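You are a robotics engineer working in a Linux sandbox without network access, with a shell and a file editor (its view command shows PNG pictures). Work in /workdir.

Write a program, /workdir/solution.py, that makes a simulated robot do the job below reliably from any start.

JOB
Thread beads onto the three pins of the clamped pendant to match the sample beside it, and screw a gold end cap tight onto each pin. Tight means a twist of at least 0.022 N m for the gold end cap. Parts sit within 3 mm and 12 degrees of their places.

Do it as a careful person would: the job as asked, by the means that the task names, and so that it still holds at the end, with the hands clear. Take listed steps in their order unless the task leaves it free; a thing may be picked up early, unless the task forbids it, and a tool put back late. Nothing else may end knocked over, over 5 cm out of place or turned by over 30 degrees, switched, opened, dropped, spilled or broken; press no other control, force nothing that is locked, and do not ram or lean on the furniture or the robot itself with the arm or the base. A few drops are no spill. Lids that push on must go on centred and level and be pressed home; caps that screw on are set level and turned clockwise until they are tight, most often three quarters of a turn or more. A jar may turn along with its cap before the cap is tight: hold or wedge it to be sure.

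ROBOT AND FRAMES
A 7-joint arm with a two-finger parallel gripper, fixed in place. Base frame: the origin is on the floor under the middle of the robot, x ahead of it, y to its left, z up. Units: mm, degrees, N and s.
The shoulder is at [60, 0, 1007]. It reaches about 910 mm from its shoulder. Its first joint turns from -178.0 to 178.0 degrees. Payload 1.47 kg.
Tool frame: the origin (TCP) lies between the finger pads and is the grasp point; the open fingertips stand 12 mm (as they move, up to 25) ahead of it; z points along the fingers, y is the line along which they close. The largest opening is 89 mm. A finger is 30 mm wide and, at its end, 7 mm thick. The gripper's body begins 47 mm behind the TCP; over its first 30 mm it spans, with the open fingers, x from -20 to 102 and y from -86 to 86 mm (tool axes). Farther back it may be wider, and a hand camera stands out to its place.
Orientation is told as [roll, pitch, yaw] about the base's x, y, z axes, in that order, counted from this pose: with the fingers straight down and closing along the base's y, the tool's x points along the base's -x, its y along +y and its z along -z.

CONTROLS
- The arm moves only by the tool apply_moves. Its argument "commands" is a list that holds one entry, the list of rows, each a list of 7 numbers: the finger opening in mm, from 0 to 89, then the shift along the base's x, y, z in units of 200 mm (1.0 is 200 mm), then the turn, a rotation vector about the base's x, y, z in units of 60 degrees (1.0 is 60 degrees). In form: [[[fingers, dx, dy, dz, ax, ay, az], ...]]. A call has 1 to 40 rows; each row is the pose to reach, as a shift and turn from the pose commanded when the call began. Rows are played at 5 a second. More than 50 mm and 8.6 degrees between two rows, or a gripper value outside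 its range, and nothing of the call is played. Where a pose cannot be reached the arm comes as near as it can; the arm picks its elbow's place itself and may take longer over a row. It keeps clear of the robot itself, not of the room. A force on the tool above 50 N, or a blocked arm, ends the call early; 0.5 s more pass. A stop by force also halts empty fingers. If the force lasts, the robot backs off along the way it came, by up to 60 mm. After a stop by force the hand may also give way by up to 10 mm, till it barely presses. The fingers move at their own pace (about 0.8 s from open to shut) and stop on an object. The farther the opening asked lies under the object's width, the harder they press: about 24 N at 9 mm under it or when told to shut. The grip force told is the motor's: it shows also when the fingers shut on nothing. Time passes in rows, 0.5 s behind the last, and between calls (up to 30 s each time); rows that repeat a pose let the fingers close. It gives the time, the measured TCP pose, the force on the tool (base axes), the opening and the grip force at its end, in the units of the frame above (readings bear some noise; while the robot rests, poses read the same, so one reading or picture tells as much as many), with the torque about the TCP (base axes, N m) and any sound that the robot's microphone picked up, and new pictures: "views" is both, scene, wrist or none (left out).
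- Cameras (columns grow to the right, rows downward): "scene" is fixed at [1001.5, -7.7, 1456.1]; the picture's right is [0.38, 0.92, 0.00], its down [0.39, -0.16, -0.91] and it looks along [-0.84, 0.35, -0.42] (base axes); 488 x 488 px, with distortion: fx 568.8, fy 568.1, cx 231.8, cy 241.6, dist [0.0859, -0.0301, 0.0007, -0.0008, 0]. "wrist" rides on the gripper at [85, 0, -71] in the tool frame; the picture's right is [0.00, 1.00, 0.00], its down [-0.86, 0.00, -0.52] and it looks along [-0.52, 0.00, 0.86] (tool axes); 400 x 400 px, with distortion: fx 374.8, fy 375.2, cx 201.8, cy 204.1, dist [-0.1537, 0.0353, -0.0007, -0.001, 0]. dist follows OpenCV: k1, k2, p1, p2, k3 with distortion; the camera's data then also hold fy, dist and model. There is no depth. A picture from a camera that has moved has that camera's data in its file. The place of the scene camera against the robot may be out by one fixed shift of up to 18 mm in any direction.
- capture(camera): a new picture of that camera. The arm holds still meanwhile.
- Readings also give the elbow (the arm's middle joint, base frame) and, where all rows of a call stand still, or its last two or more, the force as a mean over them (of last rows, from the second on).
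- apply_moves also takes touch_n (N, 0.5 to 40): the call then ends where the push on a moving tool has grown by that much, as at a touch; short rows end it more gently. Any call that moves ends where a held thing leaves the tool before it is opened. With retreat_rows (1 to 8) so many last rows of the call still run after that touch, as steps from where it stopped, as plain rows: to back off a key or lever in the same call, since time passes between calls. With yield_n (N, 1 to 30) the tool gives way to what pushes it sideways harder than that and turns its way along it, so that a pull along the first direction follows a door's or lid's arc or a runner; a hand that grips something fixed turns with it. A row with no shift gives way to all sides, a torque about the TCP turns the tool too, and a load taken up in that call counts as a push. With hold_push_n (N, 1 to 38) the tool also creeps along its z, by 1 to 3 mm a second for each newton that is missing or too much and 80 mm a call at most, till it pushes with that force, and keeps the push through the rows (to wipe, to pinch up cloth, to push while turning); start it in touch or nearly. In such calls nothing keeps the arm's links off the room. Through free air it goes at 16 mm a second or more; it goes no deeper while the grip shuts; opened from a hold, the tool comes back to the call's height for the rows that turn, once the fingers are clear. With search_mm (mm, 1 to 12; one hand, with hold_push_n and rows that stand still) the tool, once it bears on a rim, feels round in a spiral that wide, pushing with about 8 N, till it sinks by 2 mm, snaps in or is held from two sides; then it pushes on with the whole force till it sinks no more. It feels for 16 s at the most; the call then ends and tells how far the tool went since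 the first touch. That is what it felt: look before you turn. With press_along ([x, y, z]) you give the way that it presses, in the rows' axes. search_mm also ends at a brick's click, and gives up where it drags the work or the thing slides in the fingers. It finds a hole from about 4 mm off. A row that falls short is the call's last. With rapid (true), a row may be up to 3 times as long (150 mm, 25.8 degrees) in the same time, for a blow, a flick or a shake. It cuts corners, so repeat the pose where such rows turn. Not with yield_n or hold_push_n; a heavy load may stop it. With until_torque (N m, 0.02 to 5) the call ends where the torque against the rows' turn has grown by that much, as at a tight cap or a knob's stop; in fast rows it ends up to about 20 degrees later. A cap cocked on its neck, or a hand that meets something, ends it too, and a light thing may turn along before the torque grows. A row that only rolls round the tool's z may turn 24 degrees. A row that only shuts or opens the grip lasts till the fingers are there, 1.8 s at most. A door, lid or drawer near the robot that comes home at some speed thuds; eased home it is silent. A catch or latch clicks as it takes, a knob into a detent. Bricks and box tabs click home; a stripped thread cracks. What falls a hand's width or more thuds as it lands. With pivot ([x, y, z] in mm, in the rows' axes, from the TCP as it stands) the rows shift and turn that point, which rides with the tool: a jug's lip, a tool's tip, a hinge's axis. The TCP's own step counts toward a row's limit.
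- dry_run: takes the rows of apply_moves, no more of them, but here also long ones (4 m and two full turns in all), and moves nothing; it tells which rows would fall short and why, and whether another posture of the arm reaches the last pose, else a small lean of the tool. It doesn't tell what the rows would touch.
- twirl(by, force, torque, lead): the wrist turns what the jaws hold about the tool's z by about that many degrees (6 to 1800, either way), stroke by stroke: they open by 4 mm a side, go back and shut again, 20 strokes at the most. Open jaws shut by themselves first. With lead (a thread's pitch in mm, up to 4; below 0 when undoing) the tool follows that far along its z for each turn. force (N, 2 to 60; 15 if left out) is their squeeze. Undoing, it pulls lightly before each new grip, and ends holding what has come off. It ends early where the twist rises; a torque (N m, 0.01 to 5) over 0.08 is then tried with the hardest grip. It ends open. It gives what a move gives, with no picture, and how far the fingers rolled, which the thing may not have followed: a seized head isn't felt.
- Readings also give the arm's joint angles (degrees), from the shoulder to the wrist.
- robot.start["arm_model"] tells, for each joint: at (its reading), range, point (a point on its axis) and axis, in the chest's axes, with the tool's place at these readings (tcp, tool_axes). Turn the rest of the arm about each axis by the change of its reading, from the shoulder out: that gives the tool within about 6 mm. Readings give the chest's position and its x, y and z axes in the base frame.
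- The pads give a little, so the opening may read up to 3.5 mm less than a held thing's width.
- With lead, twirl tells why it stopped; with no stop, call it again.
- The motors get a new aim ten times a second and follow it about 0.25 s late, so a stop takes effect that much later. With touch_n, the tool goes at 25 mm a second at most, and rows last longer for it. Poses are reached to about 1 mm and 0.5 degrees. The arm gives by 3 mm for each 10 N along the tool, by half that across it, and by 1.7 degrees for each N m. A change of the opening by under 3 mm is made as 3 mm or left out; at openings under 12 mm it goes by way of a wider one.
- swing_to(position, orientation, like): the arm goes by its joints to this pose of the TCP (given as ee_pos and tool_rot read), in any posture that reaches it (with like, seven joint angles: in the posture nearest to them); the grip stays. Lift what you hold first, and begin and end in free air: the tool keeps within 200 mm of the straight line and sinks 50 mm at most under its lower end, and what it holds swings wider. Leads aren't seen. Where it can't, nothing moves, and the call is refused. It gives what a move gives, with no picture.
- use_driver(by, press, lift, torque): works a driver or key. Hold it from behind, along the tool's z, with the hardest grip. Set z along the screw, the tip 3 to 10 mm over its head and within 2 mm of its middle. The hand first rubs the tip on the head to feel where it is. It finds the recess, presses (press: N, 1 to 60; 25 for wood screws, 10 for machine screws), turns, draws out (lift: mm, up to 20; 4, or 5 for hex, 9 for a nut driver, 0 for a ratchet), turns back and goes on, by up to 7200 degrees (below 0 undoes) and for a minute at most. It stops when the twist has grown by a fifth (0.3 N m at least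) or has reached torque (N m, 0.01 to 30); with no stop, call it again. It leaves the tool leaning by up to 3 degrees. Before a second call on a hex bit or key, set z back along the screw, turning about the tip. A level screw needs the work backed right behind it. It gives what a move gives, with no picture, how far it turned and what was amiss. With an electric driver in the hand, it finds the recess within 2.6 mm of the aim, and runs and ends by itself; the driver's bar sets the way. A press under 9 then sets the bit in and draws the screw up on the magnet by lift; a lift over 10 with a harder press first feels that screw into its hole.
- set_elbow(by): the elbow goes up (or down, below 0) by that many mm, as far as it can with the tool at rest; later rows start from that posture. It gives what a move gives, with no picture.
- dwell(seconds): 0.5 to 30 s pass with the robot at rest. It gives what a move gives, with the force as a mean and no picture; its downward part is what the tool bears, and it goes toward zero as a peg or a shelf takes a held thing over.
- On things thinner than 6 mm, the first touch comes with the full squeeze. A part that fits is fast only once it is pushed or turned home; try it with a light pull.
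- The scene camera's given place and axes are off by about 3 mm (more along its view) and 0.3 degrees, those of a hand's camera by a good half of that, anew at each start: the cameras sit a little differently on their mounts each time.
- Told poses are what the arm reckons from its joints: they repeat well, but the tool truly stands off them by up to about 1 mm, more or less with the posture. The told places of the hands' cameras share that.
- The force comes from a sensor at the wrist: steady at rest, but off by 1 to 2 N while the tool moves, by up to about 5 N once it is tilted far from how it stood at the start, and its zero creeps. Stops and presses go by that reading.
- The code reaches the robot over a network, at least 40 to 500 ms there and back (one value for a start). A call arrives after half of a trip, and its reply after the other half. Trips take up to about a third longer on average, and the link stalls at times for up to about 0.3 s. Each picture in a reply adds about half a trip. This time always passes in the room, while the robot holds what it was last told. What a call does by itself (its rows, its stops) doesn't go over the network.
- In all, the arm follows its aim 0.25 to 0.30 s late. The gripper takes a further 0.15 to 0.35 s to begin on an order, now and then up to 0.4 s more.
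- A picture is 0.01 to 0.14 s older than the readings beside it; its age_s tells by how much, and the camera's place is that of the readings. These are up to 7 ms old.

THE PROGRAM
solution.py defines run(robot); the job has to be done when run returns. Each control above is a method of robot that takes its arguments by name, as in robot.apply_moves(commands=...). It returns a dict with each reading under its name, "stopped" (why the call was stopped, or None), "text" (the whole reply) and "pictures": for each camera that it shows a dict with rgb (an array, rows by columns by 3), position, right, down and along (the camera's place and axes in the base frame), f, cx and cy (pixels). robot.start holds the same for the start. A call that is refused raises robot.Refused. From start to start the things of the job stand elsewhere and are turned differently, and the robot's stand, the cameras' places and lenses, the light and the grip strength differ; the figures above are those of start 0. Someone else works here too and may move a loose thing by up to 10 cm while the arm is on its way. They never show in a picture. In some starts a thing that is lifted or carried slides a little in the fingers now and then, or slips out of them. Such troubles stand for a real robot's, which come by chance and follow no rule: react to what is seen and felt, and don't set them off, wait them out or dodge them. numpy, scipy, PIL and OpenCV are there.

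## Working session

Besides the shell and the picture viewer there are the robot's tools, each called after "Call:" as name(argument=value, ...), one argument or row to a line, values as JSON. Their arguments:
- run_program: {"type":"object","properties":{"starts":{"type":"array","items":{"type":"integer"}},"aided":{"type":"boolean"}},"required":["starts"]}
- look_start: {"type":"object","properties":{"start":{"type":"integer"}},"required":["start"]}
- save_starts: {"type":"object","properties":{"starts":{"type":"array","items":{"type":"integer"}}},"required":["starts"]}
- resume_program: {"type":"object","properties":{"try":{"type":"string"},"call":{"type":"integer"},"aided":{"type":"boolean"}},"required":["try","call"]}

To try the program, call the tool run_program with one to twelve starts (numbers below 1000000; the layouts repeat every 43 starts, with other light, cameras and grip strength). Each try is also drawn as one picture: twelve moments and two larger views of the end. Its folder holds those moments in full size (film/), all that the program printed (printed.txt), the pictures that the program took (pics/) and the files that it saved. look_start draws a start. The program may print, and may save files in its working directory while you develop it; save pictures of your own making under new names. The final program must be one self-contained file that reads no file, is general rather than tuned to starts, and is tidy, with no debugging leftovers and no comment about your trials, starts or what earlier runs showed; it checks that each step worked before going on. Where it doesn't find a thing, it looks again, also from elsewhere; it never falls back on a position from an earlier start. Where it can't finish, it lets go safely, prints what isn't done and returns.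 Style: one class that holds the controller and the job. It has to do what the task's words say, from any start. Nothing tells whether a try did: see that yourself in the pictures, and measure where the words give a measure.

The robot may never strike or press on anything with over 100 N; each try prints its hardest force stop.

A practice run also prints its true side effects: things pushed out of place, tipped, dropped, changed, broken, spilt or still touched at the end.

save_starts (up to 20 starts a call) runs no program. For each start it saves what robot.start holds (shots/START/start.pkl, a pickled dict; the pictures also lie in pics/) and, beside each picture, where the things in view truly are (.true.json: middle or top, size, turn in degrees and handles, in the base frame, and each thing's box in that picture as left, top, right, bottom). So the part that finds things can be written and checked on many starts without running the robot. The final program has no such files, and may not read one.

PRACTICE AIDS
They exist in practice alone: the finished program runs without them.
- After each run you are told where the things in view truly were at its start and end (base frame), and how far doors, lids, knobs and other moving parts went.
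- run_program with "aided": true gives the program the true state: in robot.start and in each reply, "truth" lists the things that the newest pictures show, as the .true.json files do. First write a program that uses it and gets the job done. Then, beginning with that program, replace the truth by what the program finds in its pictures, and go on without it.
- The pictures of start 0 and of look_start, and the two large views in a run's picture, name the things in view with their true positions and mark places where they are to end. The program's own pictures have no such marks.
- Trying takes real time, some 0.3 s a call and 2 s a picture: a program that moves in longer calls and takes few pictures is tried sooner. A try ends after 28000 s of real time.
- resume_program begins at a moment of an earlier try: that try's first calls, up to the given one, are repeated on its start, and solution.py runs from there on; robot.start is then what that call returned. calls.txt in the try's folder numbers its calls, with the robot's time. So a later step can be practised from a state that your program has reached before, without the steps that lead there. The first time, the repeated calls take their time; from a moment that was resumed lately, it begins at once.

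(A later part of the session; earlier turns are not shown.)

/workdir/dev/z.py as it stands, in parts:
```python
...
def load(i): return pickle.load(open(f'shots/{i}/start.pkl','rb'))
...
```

```bash
cd /workdir; cat > dev/tab2.py <<'E'
import json, collections, numpy as np, pickle
for i in range(43):
    th={}
    for j in (i,i+43,i+86):
      for c in ('scene','wrist'):
        try:
          for t in json.load(open(f'shots/{j}/pics/000_{c}.true.json'))['things']:
            th[(t['name'],tuple(t['centre']))]=t
        except FileNotFoundError: pass
    B=[t for t in th.values() if t['size'][0]<30]
    P=np.array([t['centre'][:2] for t in B]); r=np.hypot(P[:,0]-60,P[:,1]); az=np.degrees(np.arctan2(P[:,1],P[:,0]-60))
    D=np.linalg.norm(P[:,None]-P[None],axis=2)+np.eye(len(P))*999
    d=pickle.load(open(f'shots/{i}/start.pkl','rb'))
    print(i,len(B),'r %d-%d az %d..%d mind %d'%(r.min(),r.max(),az.min(),az.max(),D.min()),'far',B[r.argmax()]['name'],'| ee',d['ee_pos'],d['tool_rot'][2],'j',np.round(d['joint angles']).astype(int).tolist(),'f',d['pictures']['wrist']['f'])
E
python3 dev/tab2.py
```

```text
0 18 r 281-511 az 21..89 mind 1 far white cube bead | ee [319.1, 26.1, 1265.9] 0.0 j [85, -42, -32, 88, -26, 127, -136] f 374.8
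1 26 r 368-607 az 17..80 mind 1 far white cube bead | ee [91.3, 307.0, 1280.0] 0.0 j [84, -17, 0, 80, 0, 117, -96] f 374.8
2 15 r 273-553 az 28..98 mind 41 far white round bead | ee [37.2, 389.7, 1239.2] 0.1 j [102, -8, -7, 79, -1, 108, -86] f 374.8
3 15 r 385-606 az 22..83 mind 35 far white round bead | ee [32.1, 390.1, 1238.2] 0.1 j [92, -7, 2, 79, 0, 108, -86] f 374.8
4 15 r 412-706 az -35..21 mind 38 far gold end cap | ee [246.0, -333.8, 1239.4] 0.0 j [-60, -9, -1, 81, 0, 108, 119] f 374.8
5 15 r 371-619 az 31..95 mind 45 far white round bead | ee [197.6, 252.4, 1310.7] 0.0 j [59, -16, 1, 72, 0, 124, -119] f 374.8
6 15 r 370-673 az 31..83 mind 36 far white round bead | ee [24.0, 391.1, 1239.1] 0.0 j [94, -7, 1, 79, 0, 108, -85] f 374.8
7 16 r 403-680 az 34..93 mind 42 far white round bead | ee [231.9, 315.5, 1239.0] 0.1 j [60, -14, 1, 85, 0, 108, -119] f 374.8
8 15 r 327-618 az 21..81 mind 44 far silver ribbed bead | ee [79.4, 353.1, 1239.1] 0.2 j [86, -14, 0, 86, 0, 108, -94] f 374.8
9 16 r 414-674 az 23..71 mind 40 far gold end cap | ee [287.7, 140.7, 1304.0] 0.0 j [60, -22, -16, 78, -7, 124, -139] f 374.8
10 15 r 300-582 az 26..92 mind 43 far silver ribbed bead | ee [377.2, 105.4, 1238.4] -0.1 j [89, -30, -42, 88, -22, 114, -138] f 374.8
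11 15 r 283-579 az 30..100 mind 47 far silver ribbed bead | ee [89.9, 308.0, 1312.7] 0.0 j [80, -12, 3, 68, 1, 124, -96] f 374.8
12 15 r 430-665 az -70..-17 mind 43 far white cube bead | ee [137.5, -366.8, 1239.3] 0.0 j [-78, -10, 0, 82, 0, 108, 102] f 374.8
13 15 r 445-632 az -21..30 mind 31 far gold end cap | ee [370.3, -187.3, 1239.2] 0.0 j [-38, -13, 6, 84, 1, 108, 148] f 374.8
14 15 r 365-678 az 39..89 mind 34 far white round bead | ee [74.4, 374.5, 1238.8] 0.0 j [87, -10, 0, 82, 0, 108, -92] f 374.8
15 16 r 366-653 az 32..85 mind 46 far silver ribbed bead | ee [229.4, 317.3, 1239.3] 0.0 j [61, -13, 1, 85, 0, 108, -118] f 374.8
16 14 r 422-648 az 24..80 mind 47 far gold end cap | ee [290.3, 135.8, 1273.6] 0.0 j [62, -27, -17, 88, -9, 118, -137] f 374.8
17 15 r 342-711 az -7..46 mind 50 far silver ribbed bead | ee [241.7, 210.2, 1311.7] 0.0 j [51, -18, -1, 73, 0, 124, -130] f 374.8
18 15 r 370-686 az 32..85 mind 34 far white cube bead | ee [88.9, 307.6, 1279.0] 0.0 j [84, -18, 0, 81, 0, 117, -96] f 374.8
19 16 r 315-658 az 33..84 mind 27 far white round bead | ee [214.4, 323.5, 1282.8] 0.0 j [63, -8, 1, 71, 0, 117, -116] f 374.8
20 15 r 333-659 az -4..54 mind 44 far white round bead | ee [320.1, -16.7, 1293.4] 0.2 j [-89, -39, 33, 79, 28, 132, 137] f 374.8
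21 15 r 456-727 az 35..83 mind 37 far white round bead | ee [3.1, 391.4, 1238.9] 0.1 j [97, -6, 1, 78, 0, 109, -82] f 374.8
22 15 r 248-607 az -12..58 mind 49 far white round bead | ee [320.5, -6.8, 1277.5] 0.0 j [84, -43, -32, 84, -28, 130, -140] f 374.8
23 15 r 270-581 az 20..89 mind 34 far white round bead | ee [59.4, 387.0, 1239.2] 0.1 j [85, -8, 4, 80, 1, 108, -91] f 374.8
24 15 r 276-559 az 17..98 mind 42 far white round bead | ee [254.4, 307.9, 1239.5] 0.0 j [56, -13, 1, 84, 0, 108, -122] f 374.8
25 15 r 285-580 az 14..80 mind 42 far gold end cap | ee [299.2, 114.5, 1239.3] 0.1 j [64, -34, -20, 98, -12, 114, -138] f 374.8
26 15 r 425-737 az 47..94 mind 36 far silver ribbed bead | ee [-109.7, 374.5, 1235.1] -0.1 j [112, -3, 3, 75, 0, 109, -66] f 374.8
27 15 r 351-661 az 46..89 mind 31 far white round bead | ee [304.9, 245.5, 1281.9] 0.0 j [40, -10, 4, 73, 1, 117, -136] f 374.8
28 15 r 381-621 az -76..-20 mind 38 far white round bead | ee [106.1, -376.4, 1239.6] 0.0 j [-83, -10, 0, 81, 0, 108, 97] f 374.8
29 14 r 409-590 az -73..-15 mind 46 far white round bead | ee [384.1, -76.7, 1239.2] 0.1 j [-96, -37, 44, 87, 28, 118, 135] f 374.8
30 15 r 333-624 az 32..92 mind 33 far silver ribbed bead | ee [185.2, 345.2, 1239.9] 0.0 j [69, -12, 1, 84, 0, 108, -110] f 374.8
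31 15 r 312-621 az -20..48 mind 33 far white round bead | ee [380.0, 94.1, 1239.7] -0.1 j [90, -32, -42, 88, -23, 115, -138] f 374.8
32 15 r 402-640 az 5..55 mind 33 far gold end cap | ee [298.8, 115.9, 1239.4] 0.0 j [65, -34, -20, 98, -12, 114, -137] f 374.8
33 15 r 438-642 az 35..89 mind 42 far gold end cap | ee [145.4, 363.3, 1240.0] 0.0 j [76, -11, 1, 82, 0, 108, -103] f 374.8
34 16 r 297-538 az 16..88 mind 36 far silver ribbed bead | ee [235.4, 216.9, 1297.3] 0.1 j [51, -20, 0, 79, 0, 121, -129] f 374.8
35 15 r 322-669 az 34..92 mind 38 far white round bead | ee [300.0, 252.0, 1238.9] 0.0 j [45, -16, 1, 87, 0, 108, -134] f 374.8
36 15 r 262-610 az 35..96 mind 41 far silver ribbed bead | ee [-66.7, 385.9, 1266.4] 0.0 j [108, 0, 0, 66, 0, 114, -72] f 374.8
37 14 r 498-675 az 23..74 mind 36 far white round bead | ee [13.2, 320.7, 1282.3] 0.1 j [159, -21, -39, 76, -15, 120, -65] f 374.8
38 15 r 304-666 az -4..52 mind 50 far white cube bead | ee [387.2, 59.7, 1239.1] 0.0 j [95, -38, -44, 87, -29, 119, -137] f 374.8
39 14 r 350-715 az 43..97 mind 38 far white round bead | ee [305.0, 98.9, 1275.2] -0.1 j [73, -31, -25, 87, -15, 121, -137] f 374.8
40 15 r 251-559 az -28..51 mind 33 far white round bead | ee [314.6, -58.7, 1280.8] -0.1 j [-94, -40, 32, 84, 26, 129, 129] f 374.8
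41 15 r 324-564 az -13..43 mind 33 far white round bead | ee [293.0, -129.9, 1284.3] 0.0 j [-38, -24, 5, 85, 2, 119, 148] f 374.8
42 15 r 313-599 az 27..84 mind 37 far white round bead | ee [322.8, 220.9, 1239.5] 0.1 j [47, -16, -5, 88, -2, 109, -138] f 374.8
```

```bash
cd /workdir; cat > dev/lib0.py <<'E'
import pickle, json, time
import numpy as np, cv2
from scipy.spatial.transform import Rotation as Rot
R0=np.diag([-1.,1.,-1.])
def rpy2R(rpy): return Rot.from_euler('xyz',rpy,degrees=True).as_matrix()@R0
def ori(h,lean=0):
    # h: azimuth of tool x (camera side); lean>0: camera comes over the fingertips
    return rpy2R([0,lean,h+180])
class B:
    def __init__(s,robot):
        s.r=robot; s.log=[]; s.take(robot.start); s.g=float(robot.start['gripper_width']) if robot.start['gripper_force']<3 else 0.
        s.g=min(s.g,89.)
    def take(s,d,tag=''):
        s.d=d; s.p=np.array(d['ee_pos'],float); s.R=rpy2R(d['tool_rot'])
        s.log.append((tag,d))
        print(len(s.log)-1,tag,'|',d['text'].replace('\n','; ').split('chest position')[0][:1200] if getattr(s,'verbose',False) else (d['clock'],d['ee_pos'],d['tool_rot'],d['contact_force'],d['wrist_torque'],d['gripper_width'],d['gripper_force'],d['stopped']))
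        if getattr(s,'verbose',False): print('    ',d['text'].split('chest axes')[-1].split('\n')[1:], d['stopped'])
        return d
    def go(s,p=None,R=None,g=None,step=40.,astep=8.,hold=0,tag='',**kw):
        dp=np.zeros(3) if p is None else np.array(p,float)-s.p
        rv=np.zeros(3) if R is None else Rot.from_matrix(R@s.R.T).as_rotvec(degrees=True)
        return s.by(dp,rv,g,step,astep,hold,tag,**kw)
    def by(s,dp=(0,0,0),rv=(0,0,0),g=None,step=40.,astep=8.,hold=0,tag='',**kw):
        if g is not None: s.g=g
        dp=np.array(dp,float); rv=np.array(rv,float)
        n=int(max(1,np.ceil(np.linalg.norm(dp)/step),np.ceil(np.linalg.norm(rv)/astep)))
        rows=[[s.g,*(dp*k/n/200),*(rv*k/n/60)] for k in range(1,n+1)]
        rows+= [rows[-1]]*hold
        return s.take(s.r.apply_moves(commands=[[[float(x) for x in r] for r in rows]],**kw),tag)
    def look(s,T,h,dist,lean=0,tag='look',g=None):
        R=ori(h,lean)
        cam=np.array([85,0,-71.]); al=np.array([-0.515,0,0.857])
        p=np.array(T,float)-R@(cam+al*dist)
        return s.go(p,R,g=g,hold=2,views='wrist',tag=tag)
    def save(s):
        pickle.dump(s.log,open('log.pkl','wb'))
E
cat > dev/e2.py <<'E'
def run(robot):
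    b=B(robot)
    b.go([300,250,1230])
    b.go(R=ori(110)); b.verbose=True
    b.go([540,60,1200],ori(-20))
    b.go([540,60,1200],ori(-10),hold=2,views='scene')
    b.verbose=False
    b.go(g=20,hold=3,views='scene')
    b.go(R=ori(80),hold=2,views='scene')
    # free table place
    F=np.array([410,290,1000.])
    b.go([410,290,1150],ori(40))
    b.go(F,ori(40),g=20,hold=2,views='wrist',tag='g20')
    for g in (20,14,30,0):
        b.go(g=g,hold=4,views='wrist',tag='g%d'%g)
        b.by([0,0,975-b.p[2]])
        b.verbose=True
        b.by([0,0,-25],step=1.5,touch_n=3,tag='touch')
        b.verbose=False
        b.by(hold=3,tag='rest')
        b.go(F,tag='up')
    b.go(g=60)
    for d in (0.3,0.3,0.3,-0.3,-0.3,-0.3,1,-1,0.15,0.15,0.15):
        b.by([d,0,0],hold=1,tag='small %g'%d)
    for d in (0.3,0.3,-0.3,-0.3,2,-2):
        b.by([0,0,d],hold=1,tag='small z %g'%d)
    beads={'whiteround':(408,348,947),'pinkround':(319,397,947),'whitecube':(163,501,951),'silver':(107,467,949),'cap':(157,419,952),'teal':(95,334,946)}
    for k,T in beads.items():
        b.go([T[0],T[1],1120],ori(60),g=89)
        b.look(T,60,150,tag=k)
        b.by([0,0,70])
    b.go([250,250,1200]); b.go([320,232,1100],ori(-30))
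    for k,T in {'pinkbarrel':(320,232,952),'hex':(412,138,949)}.items():
        b.go([T[0],T[1],1140],ori(40))
        b.look(T,40,150,tag=k)
        b.by([0,0,70])
    b.save()
E
cat dev/lib0.py dev/e2.py > solution.py
```

```text
(no output)
```

Call:
run_program(
  starts=[0],
)

```text
start 0: the program ran to its end; ended at 110 s after 72 calls; force stops 0; side effects: none; picture: runs/006_start0/film.png
truly, at the start (base frame, mm): pink barrel bead middle [320.0, 232.0, 952.0], turned -29.0 degrees; teal cube bead middle [95.0, 334.0, 946.0], turned 38.0 degrees; white round bead middle [408.0, 348.0, 947.0], turned -165.0 degrees; silver ribbed bead middle [107.0, 467.0, 949.0], turned -78.0 degrees; purple hexagonal bead middle [412.0, 138.0, 949.0], turned 162.0 degrees; pink round bead middle [319.0, 397.0, 947.0], turned -4.0 degrees; blue barrel bead middle [288.0, 183.0, 952.0], turned -40.0 degrees; white cube bead middle [163.0, 501.0, 951.0], turned 158.0 degrees; pink barrel bead middle [327.0, 349.0, 947.0], turned -70.0 degrees; teal cube bead middle [176.0, 256.0, 946.0], turned 142.0 degrees; white round bead middle [61.0, 484.0, 947.0], turned 3.0 degrees; gold end cap middle [157.0, 419.0, 952.0], turned -45.0 degrees; gold end cap middle [480.0, 269.0, 947.0], turned 170.0 degrees; gold end cap middle [353.0, 195.0, 952.0], turned -49.0 degrees; sample pendant stand middle [426.0, 42.0, 1014.0], turned -51.0 degrees; pink cube bead middle [348.0, 124.0, 951.0], turned -29.0 degrees
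truly, at the end (base frame, mm): pink barrel bead middle [320.0, 232.0, 952.0], turned -29.0 degrees; white round bead middle [408.0, 348.0, 947.0], turned -165.0 degrees; silver ribbed bead middle [107.0, 467.0, 949.0], turned -78.0 degrees; purple hexagonal bead middle [412.0, 138.0, 949.0], turned 162.0 degrees; pink round bead middle [319.0, 397.0, 947.0], turned -4.0 degrees; blue barrel bead middle [288.0, 183.0, 952.0], turned -40.0 degrees; white cube bead middle [163.0, 501.0, 951.0], turned 158.0 degrees; pink barrel bead middle [327.0, 349.0, 947.0], turned -70.0 degrees; teal cube bead middle [176.0, 256.0, 946.0], turned 142.0 degrees; white round bead middle [61.0, 484.0, 947.0], turned 3.0 degrees; gold end cap middle [157.0, 419.0, 952.0], turned -45.0 degrees; gold end cap middle [480.0, 269.0, 947.0], turned 170.0 degrees; gold end cap middle [353.0, 195.0, 952.0], turned -49.0 degrees; pink cube bead middle [348.0, 124.0, 951.0], turned -29.0 degrees; sample pendant stand middle [426.0, 42.0, 1014.0], turned -51.0 degrees; flocked bead board middle [353.0, 195.0, 942.0], turned -49.0 degrees
truly, parts that move: bench scale tare button slides from 0 (shut) to 2 (open) mm: -0 at the start, -0 to -0 on the way, -0 at the end
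0.1], [-0.2, 0.0, 0.4], [0.02, -0.03, -0.01], 88.7, 0.1, None)
52  | (79.0, [315.2, 390.7, 1074.2], [0.0, 0.1, -120.1], [0.0, 0.0, -0.2], [0.01, -0.01, -0.01], 88.7, 0.1, None)
53  | (80.7, [163.8, 501.0, 1120.6], [-0.2, 0.0, -120.0], [0.4, -0.1, 0.4], [0.03, 0.02, -0.01], 88.7, 0.1, None)
54 whitecube | (82.4, [158.4, 493.9, 1008.6], [0.2, -0.1, -119.9], [-0.1, 0.0, 0.5], [0.01, -0.03, -0.01], 88.7, 0.2, None)
55  | (83.5, [158.3, 493.9, 1077.7], [0.1, -0.1, -119.9], [0.1, 0.2, -0.2], [-0.02, 0.0, -0.01], 88.7, 0.2, None)
56  | (84.6, [107.8, 466.4, 1120.4], [0.2, 0.1, -119.9], [0.0, 0.0, 0.3], [0.01, -0.01, -0.01], 88.7, 0.0, None)
57 silver | (86.2, [102.6, 461.1, 1007.3], [-0.3, -0.1, -119.9], [-0.1, 0.0, 0.6], [0.02, -0.03, -0.01], 88.7, 0.1, None)
58  | (87.3, [102.8, 460.4, 1076.3], [-0.3, 0.0, -120.0], [-0.3, 0.0, 0.3], [0.01, -0.05, -0.01], 88.7, 0.1, None)
59  | (88.6, [156.3, 419.6, 1120.6], [-0.4, 0.0, -119.9], [-0.1, -0.4, 0.3], [0.07, -0.01, -0.01], 88.7, 0.1, None)
60 cap | (90.2, [153.6, 411.5, 1009.5], [0.1, 0.0, -120.0], [-0.2, 0.0, 0.3], [0.01, -0.04, -0.01], 88.7, 0.1, None)
61  | (91.4, [153.3, 411.9, 1079.8], [0.1, 0.1, -120.0], [0.0, 0.0, 0.3], [0.0, -0.02, -0.01], 88.7, 0.0, None)
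62  | (92.8, [95.2, 334.4, 1120.0], [0.1, -0.1, -120.0], [-0.2, -0.3, 0.7], [0.05, -0.04, 0.0], 88.7, 0.0, None)
63 teal | (94.4, [91.6, 327.0, 1003.4], [0.1, -0.2, -120.0], [-0.3, 0.0, 0.5], [0.02, -0.06, -0.01], 88.7, 0.1, None)
64  | (95.5, [91.4, 327.1, 1072.8], [0.1, -0.1, -120.1], [-0.4, 0.0, 0.2], [0.01, -0.07, -0.01], 88.7, 0.1, None)
65  | (97.4, [250.1, 249.5, 1200.0], [-0.1, -0.3, -119.9], [-0.2, -0.1, 0.4], [0.01, -0.06, -0.02], 88.7, 0.1, None)
66  | (100.5, [319.9, 232.6, 1100.6], [0.3, 0.1, 149.7], [0.0, 0.1, 0.5], [0.0, -0.02, -0.01], 88.7, 0.1, None)
67  | (102.9, [319.6, 231.8, 1140.4], [0.0, 0.3, -139.8], [0.0, 0.0, 0.5], [0.0, -0.01, -0.01], 88.7, 0.0, None)
68 pinkbarrel | (104.8, [314.0, 227.0, 1009.0], [0.0, 0.0, -139.9], [-0.1, -0.1, 0.4], [0.0, -0.02, -0.01], 88.7, 0.2, None)
69  | (105.9, [314.3, 227.0, 1079.1], [0.0, 0.1, -140.0], [-0.1, -0.1, 0.6], [0.01, -0.03, -0.01], 88.7, 0.2, None)
70  | (107.4, [411.7, 137.7, 1140.2], [-0.1, -0.3, -139.9], [0.0, -0.3, 0.4], [0.04, -0.01, -0.01], 88.7, 0.0, None)
71 hex | (109.2, [406.1, 133.5, 1006.2], [0.2, -0.1, -140.4], [-0.1, 0.0, 0.6], [0.02, -0.03, 0.0], 88.7, 0.0, None)
72  | (110.4, [406.0, 133.2, 1076.3], [0.2, 0.0, -140.4], [-0.2, 0.1, 0.3], [0.0, -0.03, -0.01], 88.7, 0.1, None)
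```

```bash
cd /workdir; head -58 runs/006_start0/printed.txt | cut -c1-420; ls runs/006_start0/pics/*.png | xargs -n1 basename | tr '\n' ' '
```

```text
0  | (0.0, [319.1, 26.1, 1265.9], [-0.1, 0.1, 0.0], [0.0, 0.0, 0.0], [0.0, 0.0, 0.0], 88.7, 0.1, None)
1  | (1.8, [300.1, 249.5, 1230.4], [-0.2, 0.1, -0.1], [0.2, -0.2, 0.5], [0.02, 0.01, 0.0], 88.7, 0.0, None)
2  | (4.3, [299.9, 250.0, 1229.9], [0.1, -0.1, -70.0], [0.0, 0.0, -0.1], [0.0, 0.0, 0.0], 88.7, 0.1, None)
3  | clock: 8.3; ee_pos: [540.5, 59.4, 1200.9]; tool_rot: [-0.1, 0.0, 159.9]; contact_force: [-0.2, -0.1, 0.1]; wrist_torque: [0.0, -0.03, 0.0]; gripper_width: 88.7; gripper_force: 0.0; joint angles: [44.0, 11.1, -45.1, 67.5, 8.2, 104.5, 21.6]; elbow: [153.0, 38.1, 1286.9]; joints allow a turn about the tool's z of: [180.0, -200.0]; 
     [] None
4  | clock: 9.8; ee_pos: [539.8, 60.4, 1198.9]; tool_rot: [0.0, 0.0, 170.4]; contact_force: [0.1, -0.2, 0.0]; mean force: [0.05, -0.14, 0.05]; wrist_torque: [0.03, 0.01, -0.01]; gripper_width: 88.7; gripper_force: 0.0; joint angles: [43.4, 10.4, -43.6, 68.3, 7.4, 104.0, 11.7]; elbow: [151.0, 36.0, 1287.9]; joints allow a turn about the tool's z of: [190.0, -190.0]; 
     [] None
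5  | (12.1, [539.9, 60.4, 1198.8], [0.0, 0.0, 170.4], [0.1, -0.1, 0.0], [0.03, 0.01, 0.0], 20.3, 0.0, None)
6  | (15.6, [539.7, 60.9, 1198.9], [0.0, 0.2, -100.1], [0.0, 0.0, 0.0], [0.0, 0.0, -0.01], 20.3, 0.1, None)
7  | (17.8, [409.9, 289.7, 1150.2], [0.2, 0.1, -140.1], [0.1, -0.5, 0.2], [0.06, 0.01, -0.01], 20.3, 0.1, None)
8 g20 | (19.7, [410.4, 289.8, 1000.2], [-0.1, -0.2, -140.0], [0.0, 0.0, 0.0], [-0.01, 0.0, 0.0], 20.3, 0.0, None)
9 g20 | (21.4, [410.4, 289.9, 1000.4], [-0.1, -0.2, -140.0], [0.1, 0.1, 0.0], [-0.02, 0.0, 0.0], 20.3, 0.1, None)
10  | (22.3, [410.0, 289.5, 974.3], [-0.1, -0.2, -140.0], [0.1, -0.5, -0.5], [0.07, 0.02, 0.0], 20.3, 0.2, None)
11 touch | clock: 24.9; ee_pos: [410.1, 289.8, 964.4]; tool_rot: [-0.1, -0.2, -140.0]; contact_force: [-0.3, -0.3, 0.7]; wrist_torque: [0.0, -0.03, -0.01]; gripper_width: 20.3; gripper_force: 0.0; joint angles: [50.9, -2.5, -11.1, 120.1, -0.5, 62.5, 0.0]; elbow: [92.0, 23.9, 1302.1]; joints allow a turn about the tool's z of: [170.0, -170.0]; 
     ["stopped in row 10: the force on the tool changed by as much as was asked; the commanded pose now lies on the row's line, as far along as the tool got"] stopped in row 10: the force on the tool changed by as much as was asked; the commanded pose now lies on the row's line, as far along as the tool got
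12 rest | (26.3, [410.1, 289.9, 964.4], [-0.1, -0.2, -140.0], [-0.1, -0.1, 0.1], [0.01, -0.02, 0.0], 20.3, 0.0, None)
13 up | (27.2, [409.5, 289.6, 1000.2], [-0.1, -0.1, -140.0], [0.0, 0.1, -0.3], [-0.02, 0.0, 0.0], 20.3, 0.0, None)
14 g14 | (29.0, [409.7, 289.8, 999.7], [-0.1, -0.1, -140.0], [0.1, 0.2, 0.0], [-0.03, 0.01, 0.0], 13.7, 0.0, None)
15  | (29.9, [410.3, 290.0, 975.9], [-0.1, -0.1, -140.0], [0.3, 0.3, 0.0], [-0.05, 0.02, -0.01], 13.7, 0.1, None)
16 touch | clock: 32.6; ee_pos: [410.2, 289.6, 964.4]; tool_rot: [-0.1, -0.1, -140.0]; contact_force: [-0.3, -0.1, 0.6]; wrist_torque: [-0.03, -0.01, 0.0]; gripper_width: 13.7; gripper_force: 0.1; joint angles: [50.2, -2.5, -10.5, 120.2, -0.4, 62.4, -0.1]; elbow: [92.0, 24.1, 1301.9]; joints allow a turn about the tool's z of: [170.0, -170.0]; 
     ["stopped in row 10: the force on the tool changed by as much as was asked; the commanded pose now lies on the row's line, as far along as the tool got"] stopped in row 10: the force on the tool changed by as much as was asked; the commanded pose now lies on the row's line, as far along as the tool got
17 rest | (34.1, [410.3, 289.7, 964.4], [-0.1, -0.1, -140.0], [0.0, 0.1, 0.1], [-0.02, -0.01, 0.0], 13.7, 0.1, None)
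18 up | (34.9, [410.1, 290.2, 1000.1], [-0.1, 0.0, -140.0], [-0.2, 0.0, -0.2], [0.01, -0.04, 0.0], 13.7, 0.0, None)
19 g30 | (37.0, [410.0, 290.3, 1000.1], [-0.1, 0.0, -140.0], [0.1, 0.0, 0.1], [0.01, 0.01, -0.01], 29.5, 0.1, None)
20  | (37.9, [410.1, 290.1, 974.7], [-0.1, -0.1, -140.0], [0.0, -0.1, -0.4], [0.01, -0.02, -0.01], 29.5, 0.1, None)
21 touch | clock: 40.4; ee_pos: [409.9, 290.0, 964.1]; tool_rot: [-0.1, -0.1, -140.0]; contact_force: [-0.1, -0.2, 0.7]; wrist_torque: [-0.02, 0.01, -0.01]; gripper_width: 29.5; gripper_force: 0.0; joint angles: [49.5, -2.5, -9.7, 120.3, -0.4, 62.3, 0.0]; elbow: [92.2, 23.9, 1301.9]; joints allow a turn about the tool's z of: [170.0, -170.0]; 
     ["stopped in row 9: the force on the tool changed by as much as was asked; the commanded pose now lies on the row's line, as far along as the tool got"] stopped in row 9: the force on the tool changed by as much as was asked; the commanded pose now lies on the row's line, as far along as the tool got
22 rest | (41.9, [410.0, 290.1, 964.2], [-0.1, 0.0, -140.0], [0.1, -0.1, 0.3], [0.0, 0.02, 0.0], 29.5, 0.1, None)
23 up | (42.7, [409.8, 290.2, 999.9], [-0.1, 0.0, -140.0], [0.1, 0.0, -0.2], [0.01, 0.0, -0.01], 29.5, 0.1, None)
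24 g0 | (45.0, [409.5, 289.6, 1000.2], [-0.1, 0.1, -140.0], [0.1, 0.0, 0.0], [0.01, 0.01, -0.01], 0.0, 19.8, None)
25  | (45.9, [409.9, 289.8, 975.2], [-0.1, 0.0, -140.0], [0.0, 0.1, 0.2], [0.0, 0.0, -0.02], 0.0, 19.5, None)
26 touch | clock: 48.5; ee_pos: [409.9, 289.9, 963.4]; tool_rot: [-0.1, 0.0, -140.0]; contact_force: [-0.1, -0.2, 0.7]; wrist_torque: [0.0, 0.01, -0.01]; gripper_width: 0.0; gripper_force: 19.6; joint angles: [48.8, -2.6, -9.1, 120.4, -0.3, 62.1, -0.1]; elbow: [92.1, 23.8, 1302.1]; joints allow a turn about the tool's z of: [170.0, -170.0]; 
     ["stopped in row 10: the force on the tool changed by as much as was asked; the commanded pose now lies on the row's line, as far along as the tool got"] stopped in row 10: the force on the tool changed by as much as was asked; the commanded pose now lies on the row's line, as far along as the tool got
27 rest | (49.9, [410.0, 289.9, 963.4], [-0.1, 0.1, -140.0], [0.0, -0.2, 0.2], [0.03, 0.0, -0.01], 0.0, 19.4, None)
28 up | (50.8, [409.3, 289.7, 999.6], [-0.1, -0.1, -140.0], [0.0, -0.2, -0.4], [0.04, 0.0, -0.01], 0.0, 19.2, None)
29  | (52.5, [409.3, 290.4, 1000.2], [-0.1, -0.1, -140.0], [0.1, -0.1, 0.1], [0.02, 0.01, -0.01], 59.9, 0.1, None)
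30 small 0.3 | (53.6, [410.1, 290.1, 1000.4], [-0.1, -0.1, -140.0], [0.0, 0.0, 0.0], [0.02, -0.01, -0.01], 59.9, 0.1, None)
31 small 0.3 | (54.6, [410.1, 290.1, 1000.4], [-0.1, -0.1, -140.0], [0.0, 0.0, 0.0], [0.01, -0.01, -0.01], 59.9, 0.1, None)
32 small 0.3 | (55.7, [410.1, 290.1, 1000.4], [-0.1, -0.1, -140.0], [0.0, -0.1, -0.1], [0.02, -0.01, -0.01], 59.9, 0.0, None)
33 small -0.3 | (56.8, [410.1, 290.1, 1000.4], [-0.1, -0.1, -140.0], [0.1, -0.1, 0.0], [0.02, 0.01, -0.01], 59.9, 0.0, None)
34 small -0.3 | (57.9, [410.1, 290.1, 1000.4], [-0.1, -0.1, -140.0], [0.0, -0.1, 0.1], [0.03, -0.01, -0.01], 59.9, 0.0, None)
35 small -0.3 | (58.9, [410.1, 290.1, 1000.4], [-0.1, -0.1, -140.0], [0.0, -0.1, 0.1], [0.02, 0.0, -0.01], 59.9, 0.0, None)
36 small 1 | (60.0, [410.1, 290.1, 1000.4], [-0.1, -0.1, -140.0], [0.1, -0.1, 0.1], [0.03, 0.0, -0.01], 59.9, 0.0, None)
37 small -1 | (61.0, [410.1, 290.1, 1000.4], [-0.1, -0.1, -140.0], [0.0, -0.2, 0.0], [0.05, -0.01, -0.01], 59.9, 0.1, None)
38 small 0.15 | (62.2, [410.1, 290.1, 1000.4], [-0.1, -0.1, -140.0], [0.0, -0.2, 0.0], [0.04, 0.0, -0.01], 59.9, 0.0, None)
39 small 0.15 | (63.2, [410.1, 290.1, 1000.4], [-0.1, -0.1, -140.0], [-0.1, -0.1, 0.0], [0.02, -0.01, -0.01], 59.9, 0.0, None)
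40 small 0.15 | (64.3, [410.1, 290.1, 1000.4], [-0.1, -0.1, -140.0], [-0.1, -0.2, 0.0], [0.04, -0.02, -0.01], 59.9, 0.1, None)
41 small z 0.3 | (65.3, [410.1, 290.1, 1000.4], [-0.1, -0.1, -140.0], [-0.2, -0.2, 0.1], [0.03, -0.03, -0.01], 59.9, 0.1, None)
42 small z 0.3 | (66.4, [410.1, 290.1, 1000.4], [-0.1, -0.1, -140.0], [-0.1, -0.1, 0.1], [0.03, -0.03, -0.01], 59.9, 0.1, None)
43 small z -0.3 | (67.5, [410.1, 290.1, 1000.4], [-0.1, -0.1, -140.0], [-0.1, -0.2, 0.1], [0.03, -0.02, -0.01], 59.9, 0.0, None)
44 small z -0.3 | (68.6, [410.1, 290.1, 1000.4], [-0.1, -0.1, -140.0], [-0.1, -0.1, 0.2], [0.02, -0.02, -0.01], 59.9, 0.1, None)
45 small z 2 | (69.6, [410.1, 290.0, 1002.5], [-0.1, -0.1, -140.0], [-0.2, 0.0, 0.1], [0.0, -0.03, -0.01], 59.9, 0.1, None)
46 small z -2 | (70.7, [410.2, 290.1, 1000.3], [-0.1, -0.1, -140.0], [-0.1, -0.1, 0.1], [0.03, -0.02, -0.01], 59.9, 0.0, None)
47  | (72.2, [407.7, 348.1, 1119.7], [0.1, -0.3, -119.9], [0.0, 0.1, 0.1], [0.0, 0.0, -0.02], 88.7, 0.1, None)
48 whiteround | (73.8, [404.3, 341.6, 1004.1], [0.0, 0.0, -120.1], [0.0, -0.1, 0.3], [0.01, -0.01, -0.01], 88.7, 0.1, None)
49  | (75.0, [404.3, 341.6, 1074.4], [0.0, 0.1, -120.1], [-0.1, 0.1, -0.4], [0.0, -0.03, -0.02], 88.7, 0.2, None)
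50  | (76.2, [318.4, 396.7, 1120.0], [0.1, 0.1, -120.1], [-0.1, -0.1, 0.1], [0.02, -0.02, -0.01], 88.7, 0.2, None)
51 pinkround | (77.8, [315.3, 390.1, 1004.9], [0.0, 0.0, -120.1], [-0.2, 0.0, 0.4], [0.02, -0.03, -0.01], 88.7, 0.1, None)
000_scene.png 000_wrist.png 005_scene.png 006_scene.png 007_scene.png 009_wrist.png 010_wrist.png 017_wrist.png 023_wrist.png 029_wrist.png 058_wrist.png 062_wrist.png 066_wrist.png 070_wrist.png 073_wrist.png 077_wrist.png 084_wrist.png 087_wrist.png 
```

```bash
cd /workdir; cat > dev/t2.py <<'E'
import cv2, numpy as np
d='runs/006_start0/pics/'
a=[cv2.imread(d+f'{k:03d}_scene.png') for k in (5,6,7)]
b=[cv2.imread(d+f'{k:03d}_wrist.png') for k in (10,17,23)]
top=np.hstack([cv2.resize(x[0:300,0:300],(450,450),interpolation=cv2.INTER_CUBIC) for x in a])
bot=np.hstack([cv2.resize(x,(450,450),interpolation=cv2.INTER_CUBIC) for x in b])
cv2.imwrite('view/m1.png',np.vstack([top,bot]))
c=[cv2.resize(cv2.imread(d+f'{k:03d}_wrist.png')[168:240,166:238],None,fx=5,fy=5,interpolation=cv2.INTER_CUBIC) for k in (58,62,66,70,73,77,84,87)]
cv2.imwrite('view/m.png',np.vstack([np.hstack(c[:4]),np.hstack(c[4:])]))
E
python3 dev/t2.py
```

```text
(no output)
```

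View /workdir/view/m1.png

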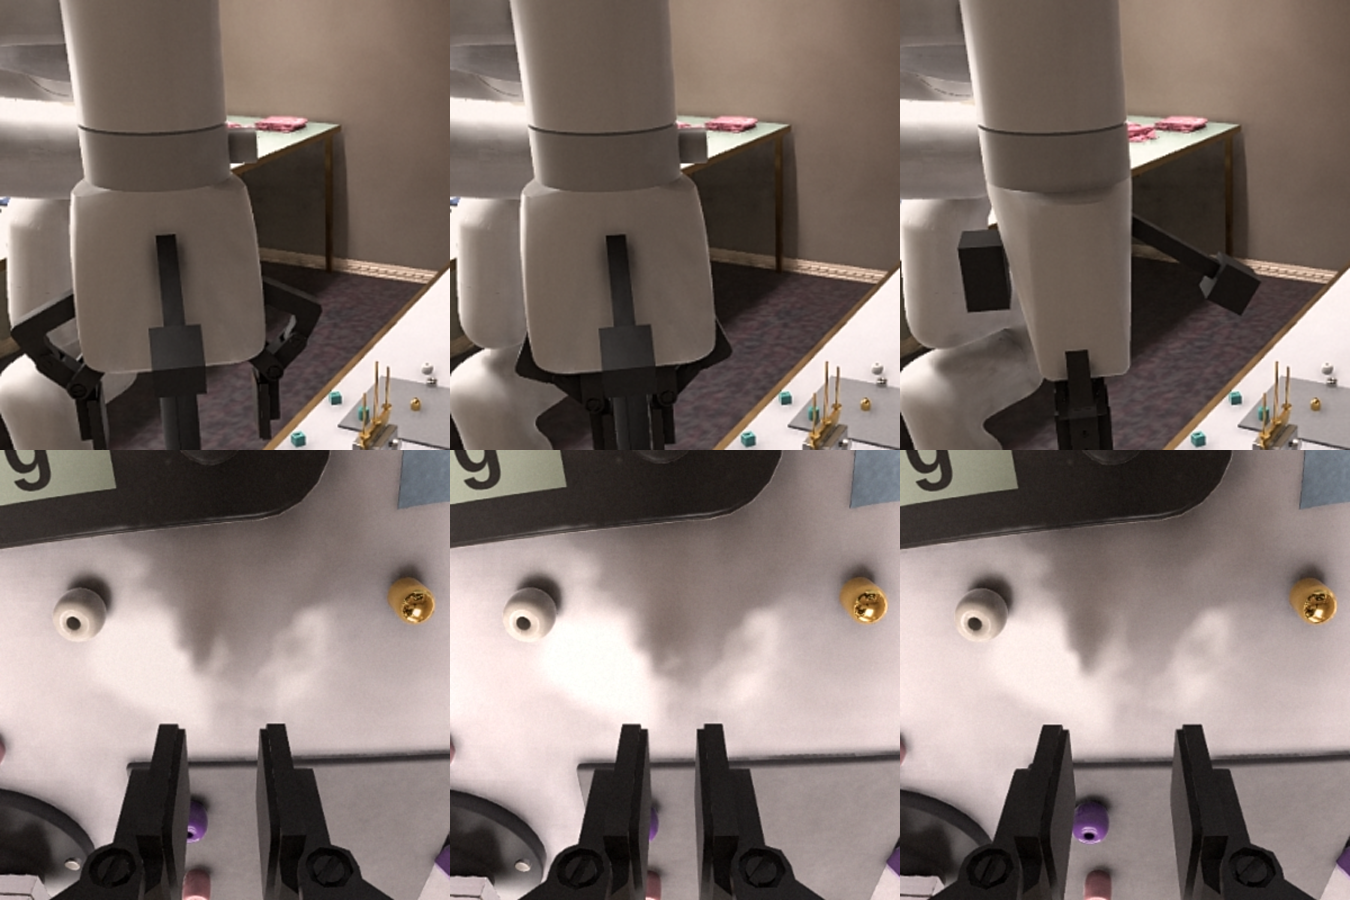

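View /workdir/view/m.png

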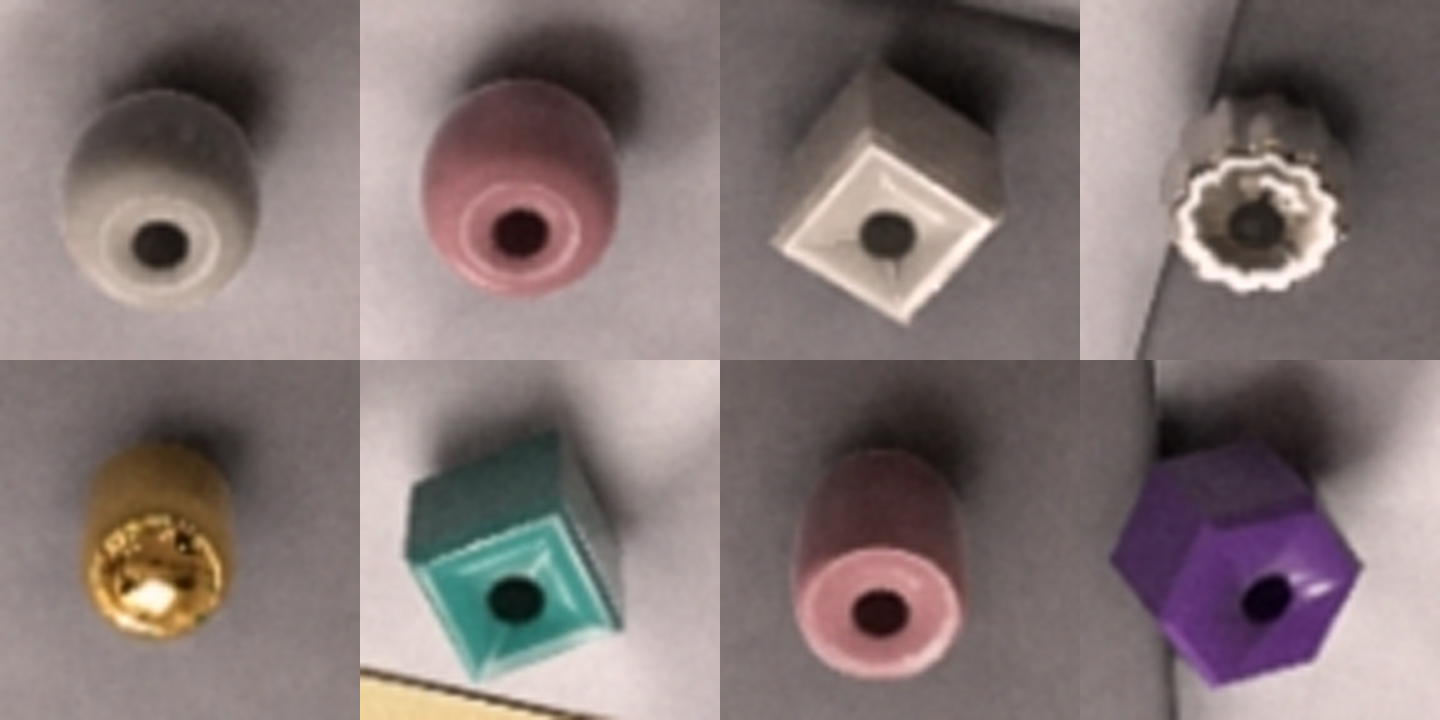

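```bash
cd /workdir; cat > dev/e3.py <<'E'
def run(robot):
    b=B(robot)
    b.go([300,250,1230])
    b.go(R=ori(110))
    M=np.array([268.5,312,1081.])
    for h in (135,45,-45):
        b.go(M+[0,0,60],ori(h),g=40,hold=2,views='wrist',tag='pin h%d'%h)
    b.go(M+[0,0,60],ori(45),hold=2,views='wrist')
    for d in (0.3,0.3,0.3,0.3,0.3,-0.3,-0.3,-0.3):
        b.by([d*0.707,-d*0.707,0],hold=1,tag='small %g'%d,views='wrist')
    b.go([320,232,1140],ori(45),g=26)
    b.go([320,232,1000],hold=2,views='wrist',tag='above')
    b.go([320,232,971],hold=2,views='wrist',tag='at')
    b.go(g=0,hold=4,views='wrist',tag='shut')
    b.by([0,0,150],hold=2,views='wrist',tag='lift')
    L=np.array([292.5,288.3,1058.6])
    b.go(L+[0,0,26+6],hold=2,views='wrist',tag='over')
    b.verbose=True
    b.by([0,0,-20],step=1.5,touch_n=2,views='wrist',tag='down')
    b.by(hold=2,tag='rest')
    b.save()
E
cat dev/lib0.py dev/e3.py > solution.py
```

```text
(no output)
```

Call:
run_program(
  starts=[0],
  aided=true,
)

```text
start 0: the program ran to its end; ended at 40 s after 22 calls; force stops 0; side effects: bead is still touched; picture: runs/007_start0/film.png
truly, at the start (base frame, mm): pink barrel bead middle [320.0, 232.0, 952.0], turned -29.0 degrees; teal cube bead middle [95.0, 334.0, 946.0], turned 38.0 degrees; white round bead middle [408.0, 348.0, 947.0], turned -165.0 degrees; silver ribbed bead middle [107.0, 467.0, 949.0], turned -78.0 degrees; purple hexagonal bead middle [412.0, 138.0, 949.0], turned 162.0 degrees; pink round bead middle [319.0, 397.0, 947.0], turned -4.0 degrees; blue barrel bead middle [288.0, 183.0, 952.0], turned -40.0 degrees; white cube bead middle [163.0, 501.0, 951.0], turned 158.0 degrees; pink barrel bead middle [327.0, 349.0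, 947.0], turned -70.0 degrees; teal cube bead middle [176.0, 256.0, 946.0], turned 142.0 degrees; white round bead middle [61.0, 484.0, 947.0], turned 3.0 degrees; gold end cap middle [157.0, 419.0, 952.0], turned -45.0 degrees; gold end cap middle [480.0, 269.0, 947.0], turned 170.0 degrees; gold end cap middle [353.0, 195.0, 952.0], turned -49.0 degrees; sample pendant stand middle [426.0, 42.0, 1014.0], turned -51.0 degrees; pink cube bead middle [348.0, 124.0, 951.0], turned -29.0 degrees
truly, at the end (base frame, mm): pink barrel bead middle [293.0, 289.0, 1064.0], turned -27.0 degrees; teal cube bead middle [95.0, 334.0, 946.0], turned 38.0 degrees; white round bead middle [408.0, 348.0, 947.0], turned -165.0 degrees; silver ribbed bead middle [107.0, 467.0, 949.0], turned -78.0 degrees; purple hexagonal bead middle [412.0, 138.0, 949.0], turned 162.0 degrees; pink round bead middle [319.0, 397.0, 947.0], turned -4.0 degrees; blue barrel bead middle [288.0, 183.0, 952.0], turned -40.0 degrees; white cube bead middle [163.0, 501.0, 951.0], turned 158.0 degrees; pink barrel bead middle [327.0, 349.0, 947.0], turned -70.0 degrees; teal cube bead middle [176.0, 256.0, 946.0], turned 142.0 degrees; white round bead middle [61.0, 484.0, 947.0], turned 3.0 degrees; gold end cap middle [157.0, 419.0, 952.0], turned -45.0 degrees; gold end cap middle [480.0, 269.0, 947.0], turned 170.0 degrees; gold end cap middle [353.0, 195.0, 952.0], turned -49.0 degrees; purple round bead middle [357.0, 265.0, 952.0], turned -29.0 degrees; flocked bead board middle [353.0, 195.0, 942.0], turned -49.0 degrees
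0], 40.0, 0.1, None)
9 small 0.3 | (20.1, [269.2, 311.3, 1141.6], [-0.4, 0.0, -135.1], [0.0, -0.1, 0.0], [0.03, -0.01, 0.0], 40.0, 0.0, None)
10 small 0.3 | (21.2, [269.2, 311.3, 1141.6], [-0.4, 0.0, -135.1], [-0.1, -0.1, 0.1], [0.01, -0.02, 0.0], 40.0, 0.0, None)
11 small 0.3 | (22.4, [269.2, 311.3, 1141.6], [-0.4, 0.0, -135.1], [-0.1, -0.1, 0.1], [0.02, -0.02, 0.0], 40.0, 0.0, None)
12 small -0.3 | (23.5, [269.2, 311.3, 1141.6], [-0.4, 0.0, -135.1], [-0.1, -0.1, 0.0], [0.03, -0.02, 0.0], 40.0, 0.0, None)
13 small -0.3 | (24.6, [269.2, 311.3, 1141.6], [-0.4, 0.0, -135.1], [0.0, 0.0, 0.1], [0.01, -0.01, -0.01], 40.0, 0.0, None)
14 small -0.3 | (25.8, [269.2, 311.3, 1141.6], [-0.4, 0.0, -135.1], [-0.1, -0.1, 0.0], [0.02, -0.02, -0.01], 40.0, 0.1, None)
15  | (27.1, [319.4, 231.9, 1139.6], [0.1, 0.1, -134.9], [-0.1, -0.1, 0.0], [0.02, -0.02, -0.01], 25.9, 0.0, None)
16 above | (29.0, [320.4, 231.9, 1000.5], [0.2, 0.2, -134.9], [0.1, 0.0, 0.1], [0.0, 0.01, -0.01], 25.9, 0.1, None)
17 at | (30.3, [319.8, 232.0, 971.0], [0.2, 0.2, -134.9], [0.1, 0.0, -0.1], [0.0, -0.01, -0.01], 25.9, 0.0, None)
18 shut | (32.4, [319.8, 232.0, 971.1], [0.2, 0.2, -134.9], [0.1, 0.0, -0.1], [0.0, 0.0, 0.0], 12.8, 23.5, None)
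19 lift | (34.3, [319.7, 232.0, 1120.8], [0.2, 0.2, -134.9], [0.0, 0.0, -0.1], [0.0, -0.01, -0.01], 12.8, 23.9, None)
20 over | (35.9, [292.1, 288.7, 1090.5], [0.2, 0.1, -134.9], [0.0, 0.0, 0.0], [0.01, -0.01, 0.0], 12.8, 24.6, None)
21 down | clock: 38.2; ee_pos: [293.4, 288.8, 1082.6]; tool_rot: [0.2, 0.2, -134.9]; contact_force: [0.5, 0.0, 0.0]; wrist_torque: [-0.01, 0.0, -0.01]; gripper_width: 12.8; gripper_force: 23.7; joint angles: [68.6, -21.6, -14.0, 118.7, -5.4, 82.2, 11.2]; elbow: [50.0, -60.9, 1297.9]; joints allow a turn about the tool's z of: [170.0, -240.0]; 
     ["stopped in row 8: the force on the tool changed by as much as was asked; the commanded pose now lies on the row's line, as far along as the tool got"] stopped in row 8: the force on the tool changed by as much as was asked; the commanded pose now lies on the row's line, as far along as the tool got
22 rest | clock: 39.5; ee_pos: [293.5, 288.8, 1082.6]; tool_rot: [0.2, 0.2, -134.9]; contact_force: [0.2, -0.2, -0.1]; mean force: [0.22, -0.2, -0.11]; wrist_torque: [0.0, 0.01, -0.01]; gripper_width: 12.8; gripper_force: 24.0; joint angles: [68.6, -21.6, -14.0, 118.7, -5.4, 82.2, 11.2]; elbow: [50.0, -60.9, 1297.9]; joints allow a turn about the tool's z of: [170.0, -240.0]; 
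     [] None
```

```bash
cd /workdir; head -10 runs/007_start0/printed.txt | cut -c1-300; cat > dev/t3.py <<'E'
import sys; sys.path.insert(0,'dev')
from cam import *
L=pickle.load(open('runs/007_start0/log.pkl','rb'))
ims=[(i,t,d['pictures']['wrist']) for i,(t,d) in enumerate(L) if 'wrist' in d['pictures']]
ref=None
for i,t,p in ims:
    if 6<=i<=14:
        g=cv2.cvtColor(p['rgb'],cv2.COLOR_RGB2GRAY).astype(np.float32)
        if ref is None: ref=g
        w=np.eye(2,3,dtype=np.float32)
        _,w=cv2.findTransformECC(ref[170:240,100:300],g[170:240,100:300],w,cv2.MOTION_TRANSLATION)
        print(i,t,p['position'],p['right'],p['along'],w[:,2], L[i][1]['joint angles'])
sel=[p['rgb'][:,:,::-1] for i,t,p in ims if i in (3,4,5,16,17,18,19,20,21)]
sel=[cv2.resize(x[100:400,50:350],None,fx=1.6,fy=1.6,interpolation=cv2.INTER_CUBIC) for x in sel]
cv2.imwrite('view/m.png',np.vstack([np.hstack(sel[k:k+3]) for k in (0,3,6)]))
E
python3 dev/t3.py
```

```text
0  | (0.0, [319.1, 26.1, 1265.9], [-0.1, 0.1, 0.0], [0.0, 0.0, 0.0], [0.0, 0.0, 0.0], 88.7, 0.1, None)
1  | (1.8, [300.1, 249.5, 1230.4], [-0.2, 0.1, -0.1], [0.2, -0.2, 0.5], [0.02, 0.01, 0.0], 88.7, 0.0, None)
2  | (4.3, [299.9, 250.0, 1229.9], [0.1, -0.1, -70.0], [0.0, 0.0, -0.1], [0.0, 0.0, 0.0], 88.7, 0.1, None)
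3 pin h135 | (6.1, [268.6, 311.6, 1141.5], [-0.1, 0.3, -44.8], [0.1, -0.2, 0.0], [0.03, 0.02, 0.0], 40.0, 0.0, None)
4 pin h45 | (9.6, [268.8, 312.1, 1140.4], [0.1, -0.2, -135.2], [0.1, 0.0, -0.1], [0.01, 0.01, 0.0], 40.0, 0.1, None)
5 pin h-45 | (13.2, [268.4, 312.3, 1140.6], [0.1, 0.0, 135.1], [-0.1, 0.0, 0.1], [0.01, -0.01, -0.01], 40.0, 0.1, None)
6  | (16.7, [268.3, 311.7, 1141.7], [-0.4, 0.0, -135.1], [-0.1, -0.1, 0.1], [0.01, -0.01, -0.01], 40.0, 0.1, None)
7 small 0.3 | (17.9, [268.3, 311.8, 1141.6], [-0.4, 0.0, -135.1], [-0.1, 0.0, 0.1], [0.01, -0.01, 0.0], 40.0, 0.2, None)
8 small 0.3 | (19.0, [269.3, 311.2, 1141.6], [-0.4, 0.0, -135.1], [-0.1, -0.1, 0.1], [0.02, -0.02, 0.0], 40.0, 0.1, None)
9 small 0.3 | (20.1, [269.2, 311.3, 1141.6], [-0.4, 0.0, -135.1], [0.0, -0.1, 0.0], [0.03, -0.01, 0.0], 40.0, 0.0, None)
6  [ 327.1  372.5 1213.2] [ 0.7067 -0.7075 -0.0067] [-0.3696 -0.361  -0.8562] [ 1.3892737e-08 -1.9018870e-08] [71.2, -18.8, -11.9, 106.7, -3.5, 91.5, 14.9]
7 small 0.3 [ 327.1  372.5 1213.1] [ 0.7064 -0.7078 -0.0066] [-0.3698 -0.361  -0.8561] [0.09753749 0.03812335] [71.2, -18.7, -11.9, 106.7, -3.5, 91.5, 14.9]
8 small 0.3 [ 328.1  372.1 1213.3] [ 0.7061 -0.7081 -0.0069] [-0.3701 -0.3608 -0.856 ] [-1.8091835  0.5261839] [71.1, -18.7, -12.0, 106.7, -3.5, 91.5, 14.8]
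9 small 0.3 [ 328.   372.1 1213.3] [ 0.7063 -0.7079 -0.0069] [-0.37  -0.361 -0.856] [-1.6203859  0.4154202] [71.1, -18.7, -12.0, 106.7, -3.5, 91.5, 14.8]
10 small 0.3 [ 328.   372.1 1213.3] [ 0.7063 -0.7079 -0.0069] [-0.37  -0.361 -0.856] [-1.5919399  0.4210578] [71.1, -18.7, -12.0, 106.7, -3.5, 91.5, 14.8]
11 small 0.3 [ 328.   372.1 1213.3] [ 0.7063 -0.7079 -0.0068] [-0.37  -0.361 -0.856] [-1.6085184  0.4210709] [71.1, -18.7, -12.0, 106.7, -3.5, 91.5, 14.8]
12 small -0.3 [ 328.   372.1 1213.3] [ 0.7063 -0.7079 -0.0068] [-0.37  -0.361 -0.856] [-1.6036462   0.41357052] [71.1, -18.7, -12.0, 106.7, -3.5, 91.5, 14.8]
13 small -0.3 [ 328.   372.1 1213.3] [ 0.7063 -0.7079 -0.0068] [-0.37  -0.361 -0.856] [-1.5907437   0.41741264] [71.1, -18.7, -12.0, 106.7, -3.5, 91.5, 14.8]
14 small -0.3 [ 328.   372.1 1213.3] [ 0.7063 -0.7079 -0.0068] [-0.37  -0.361 -0.856] [-1.5827973   0.42792857] [71.1, -18.7, -12.0, 106.7, -3.5, 91.5, 14.8]
```

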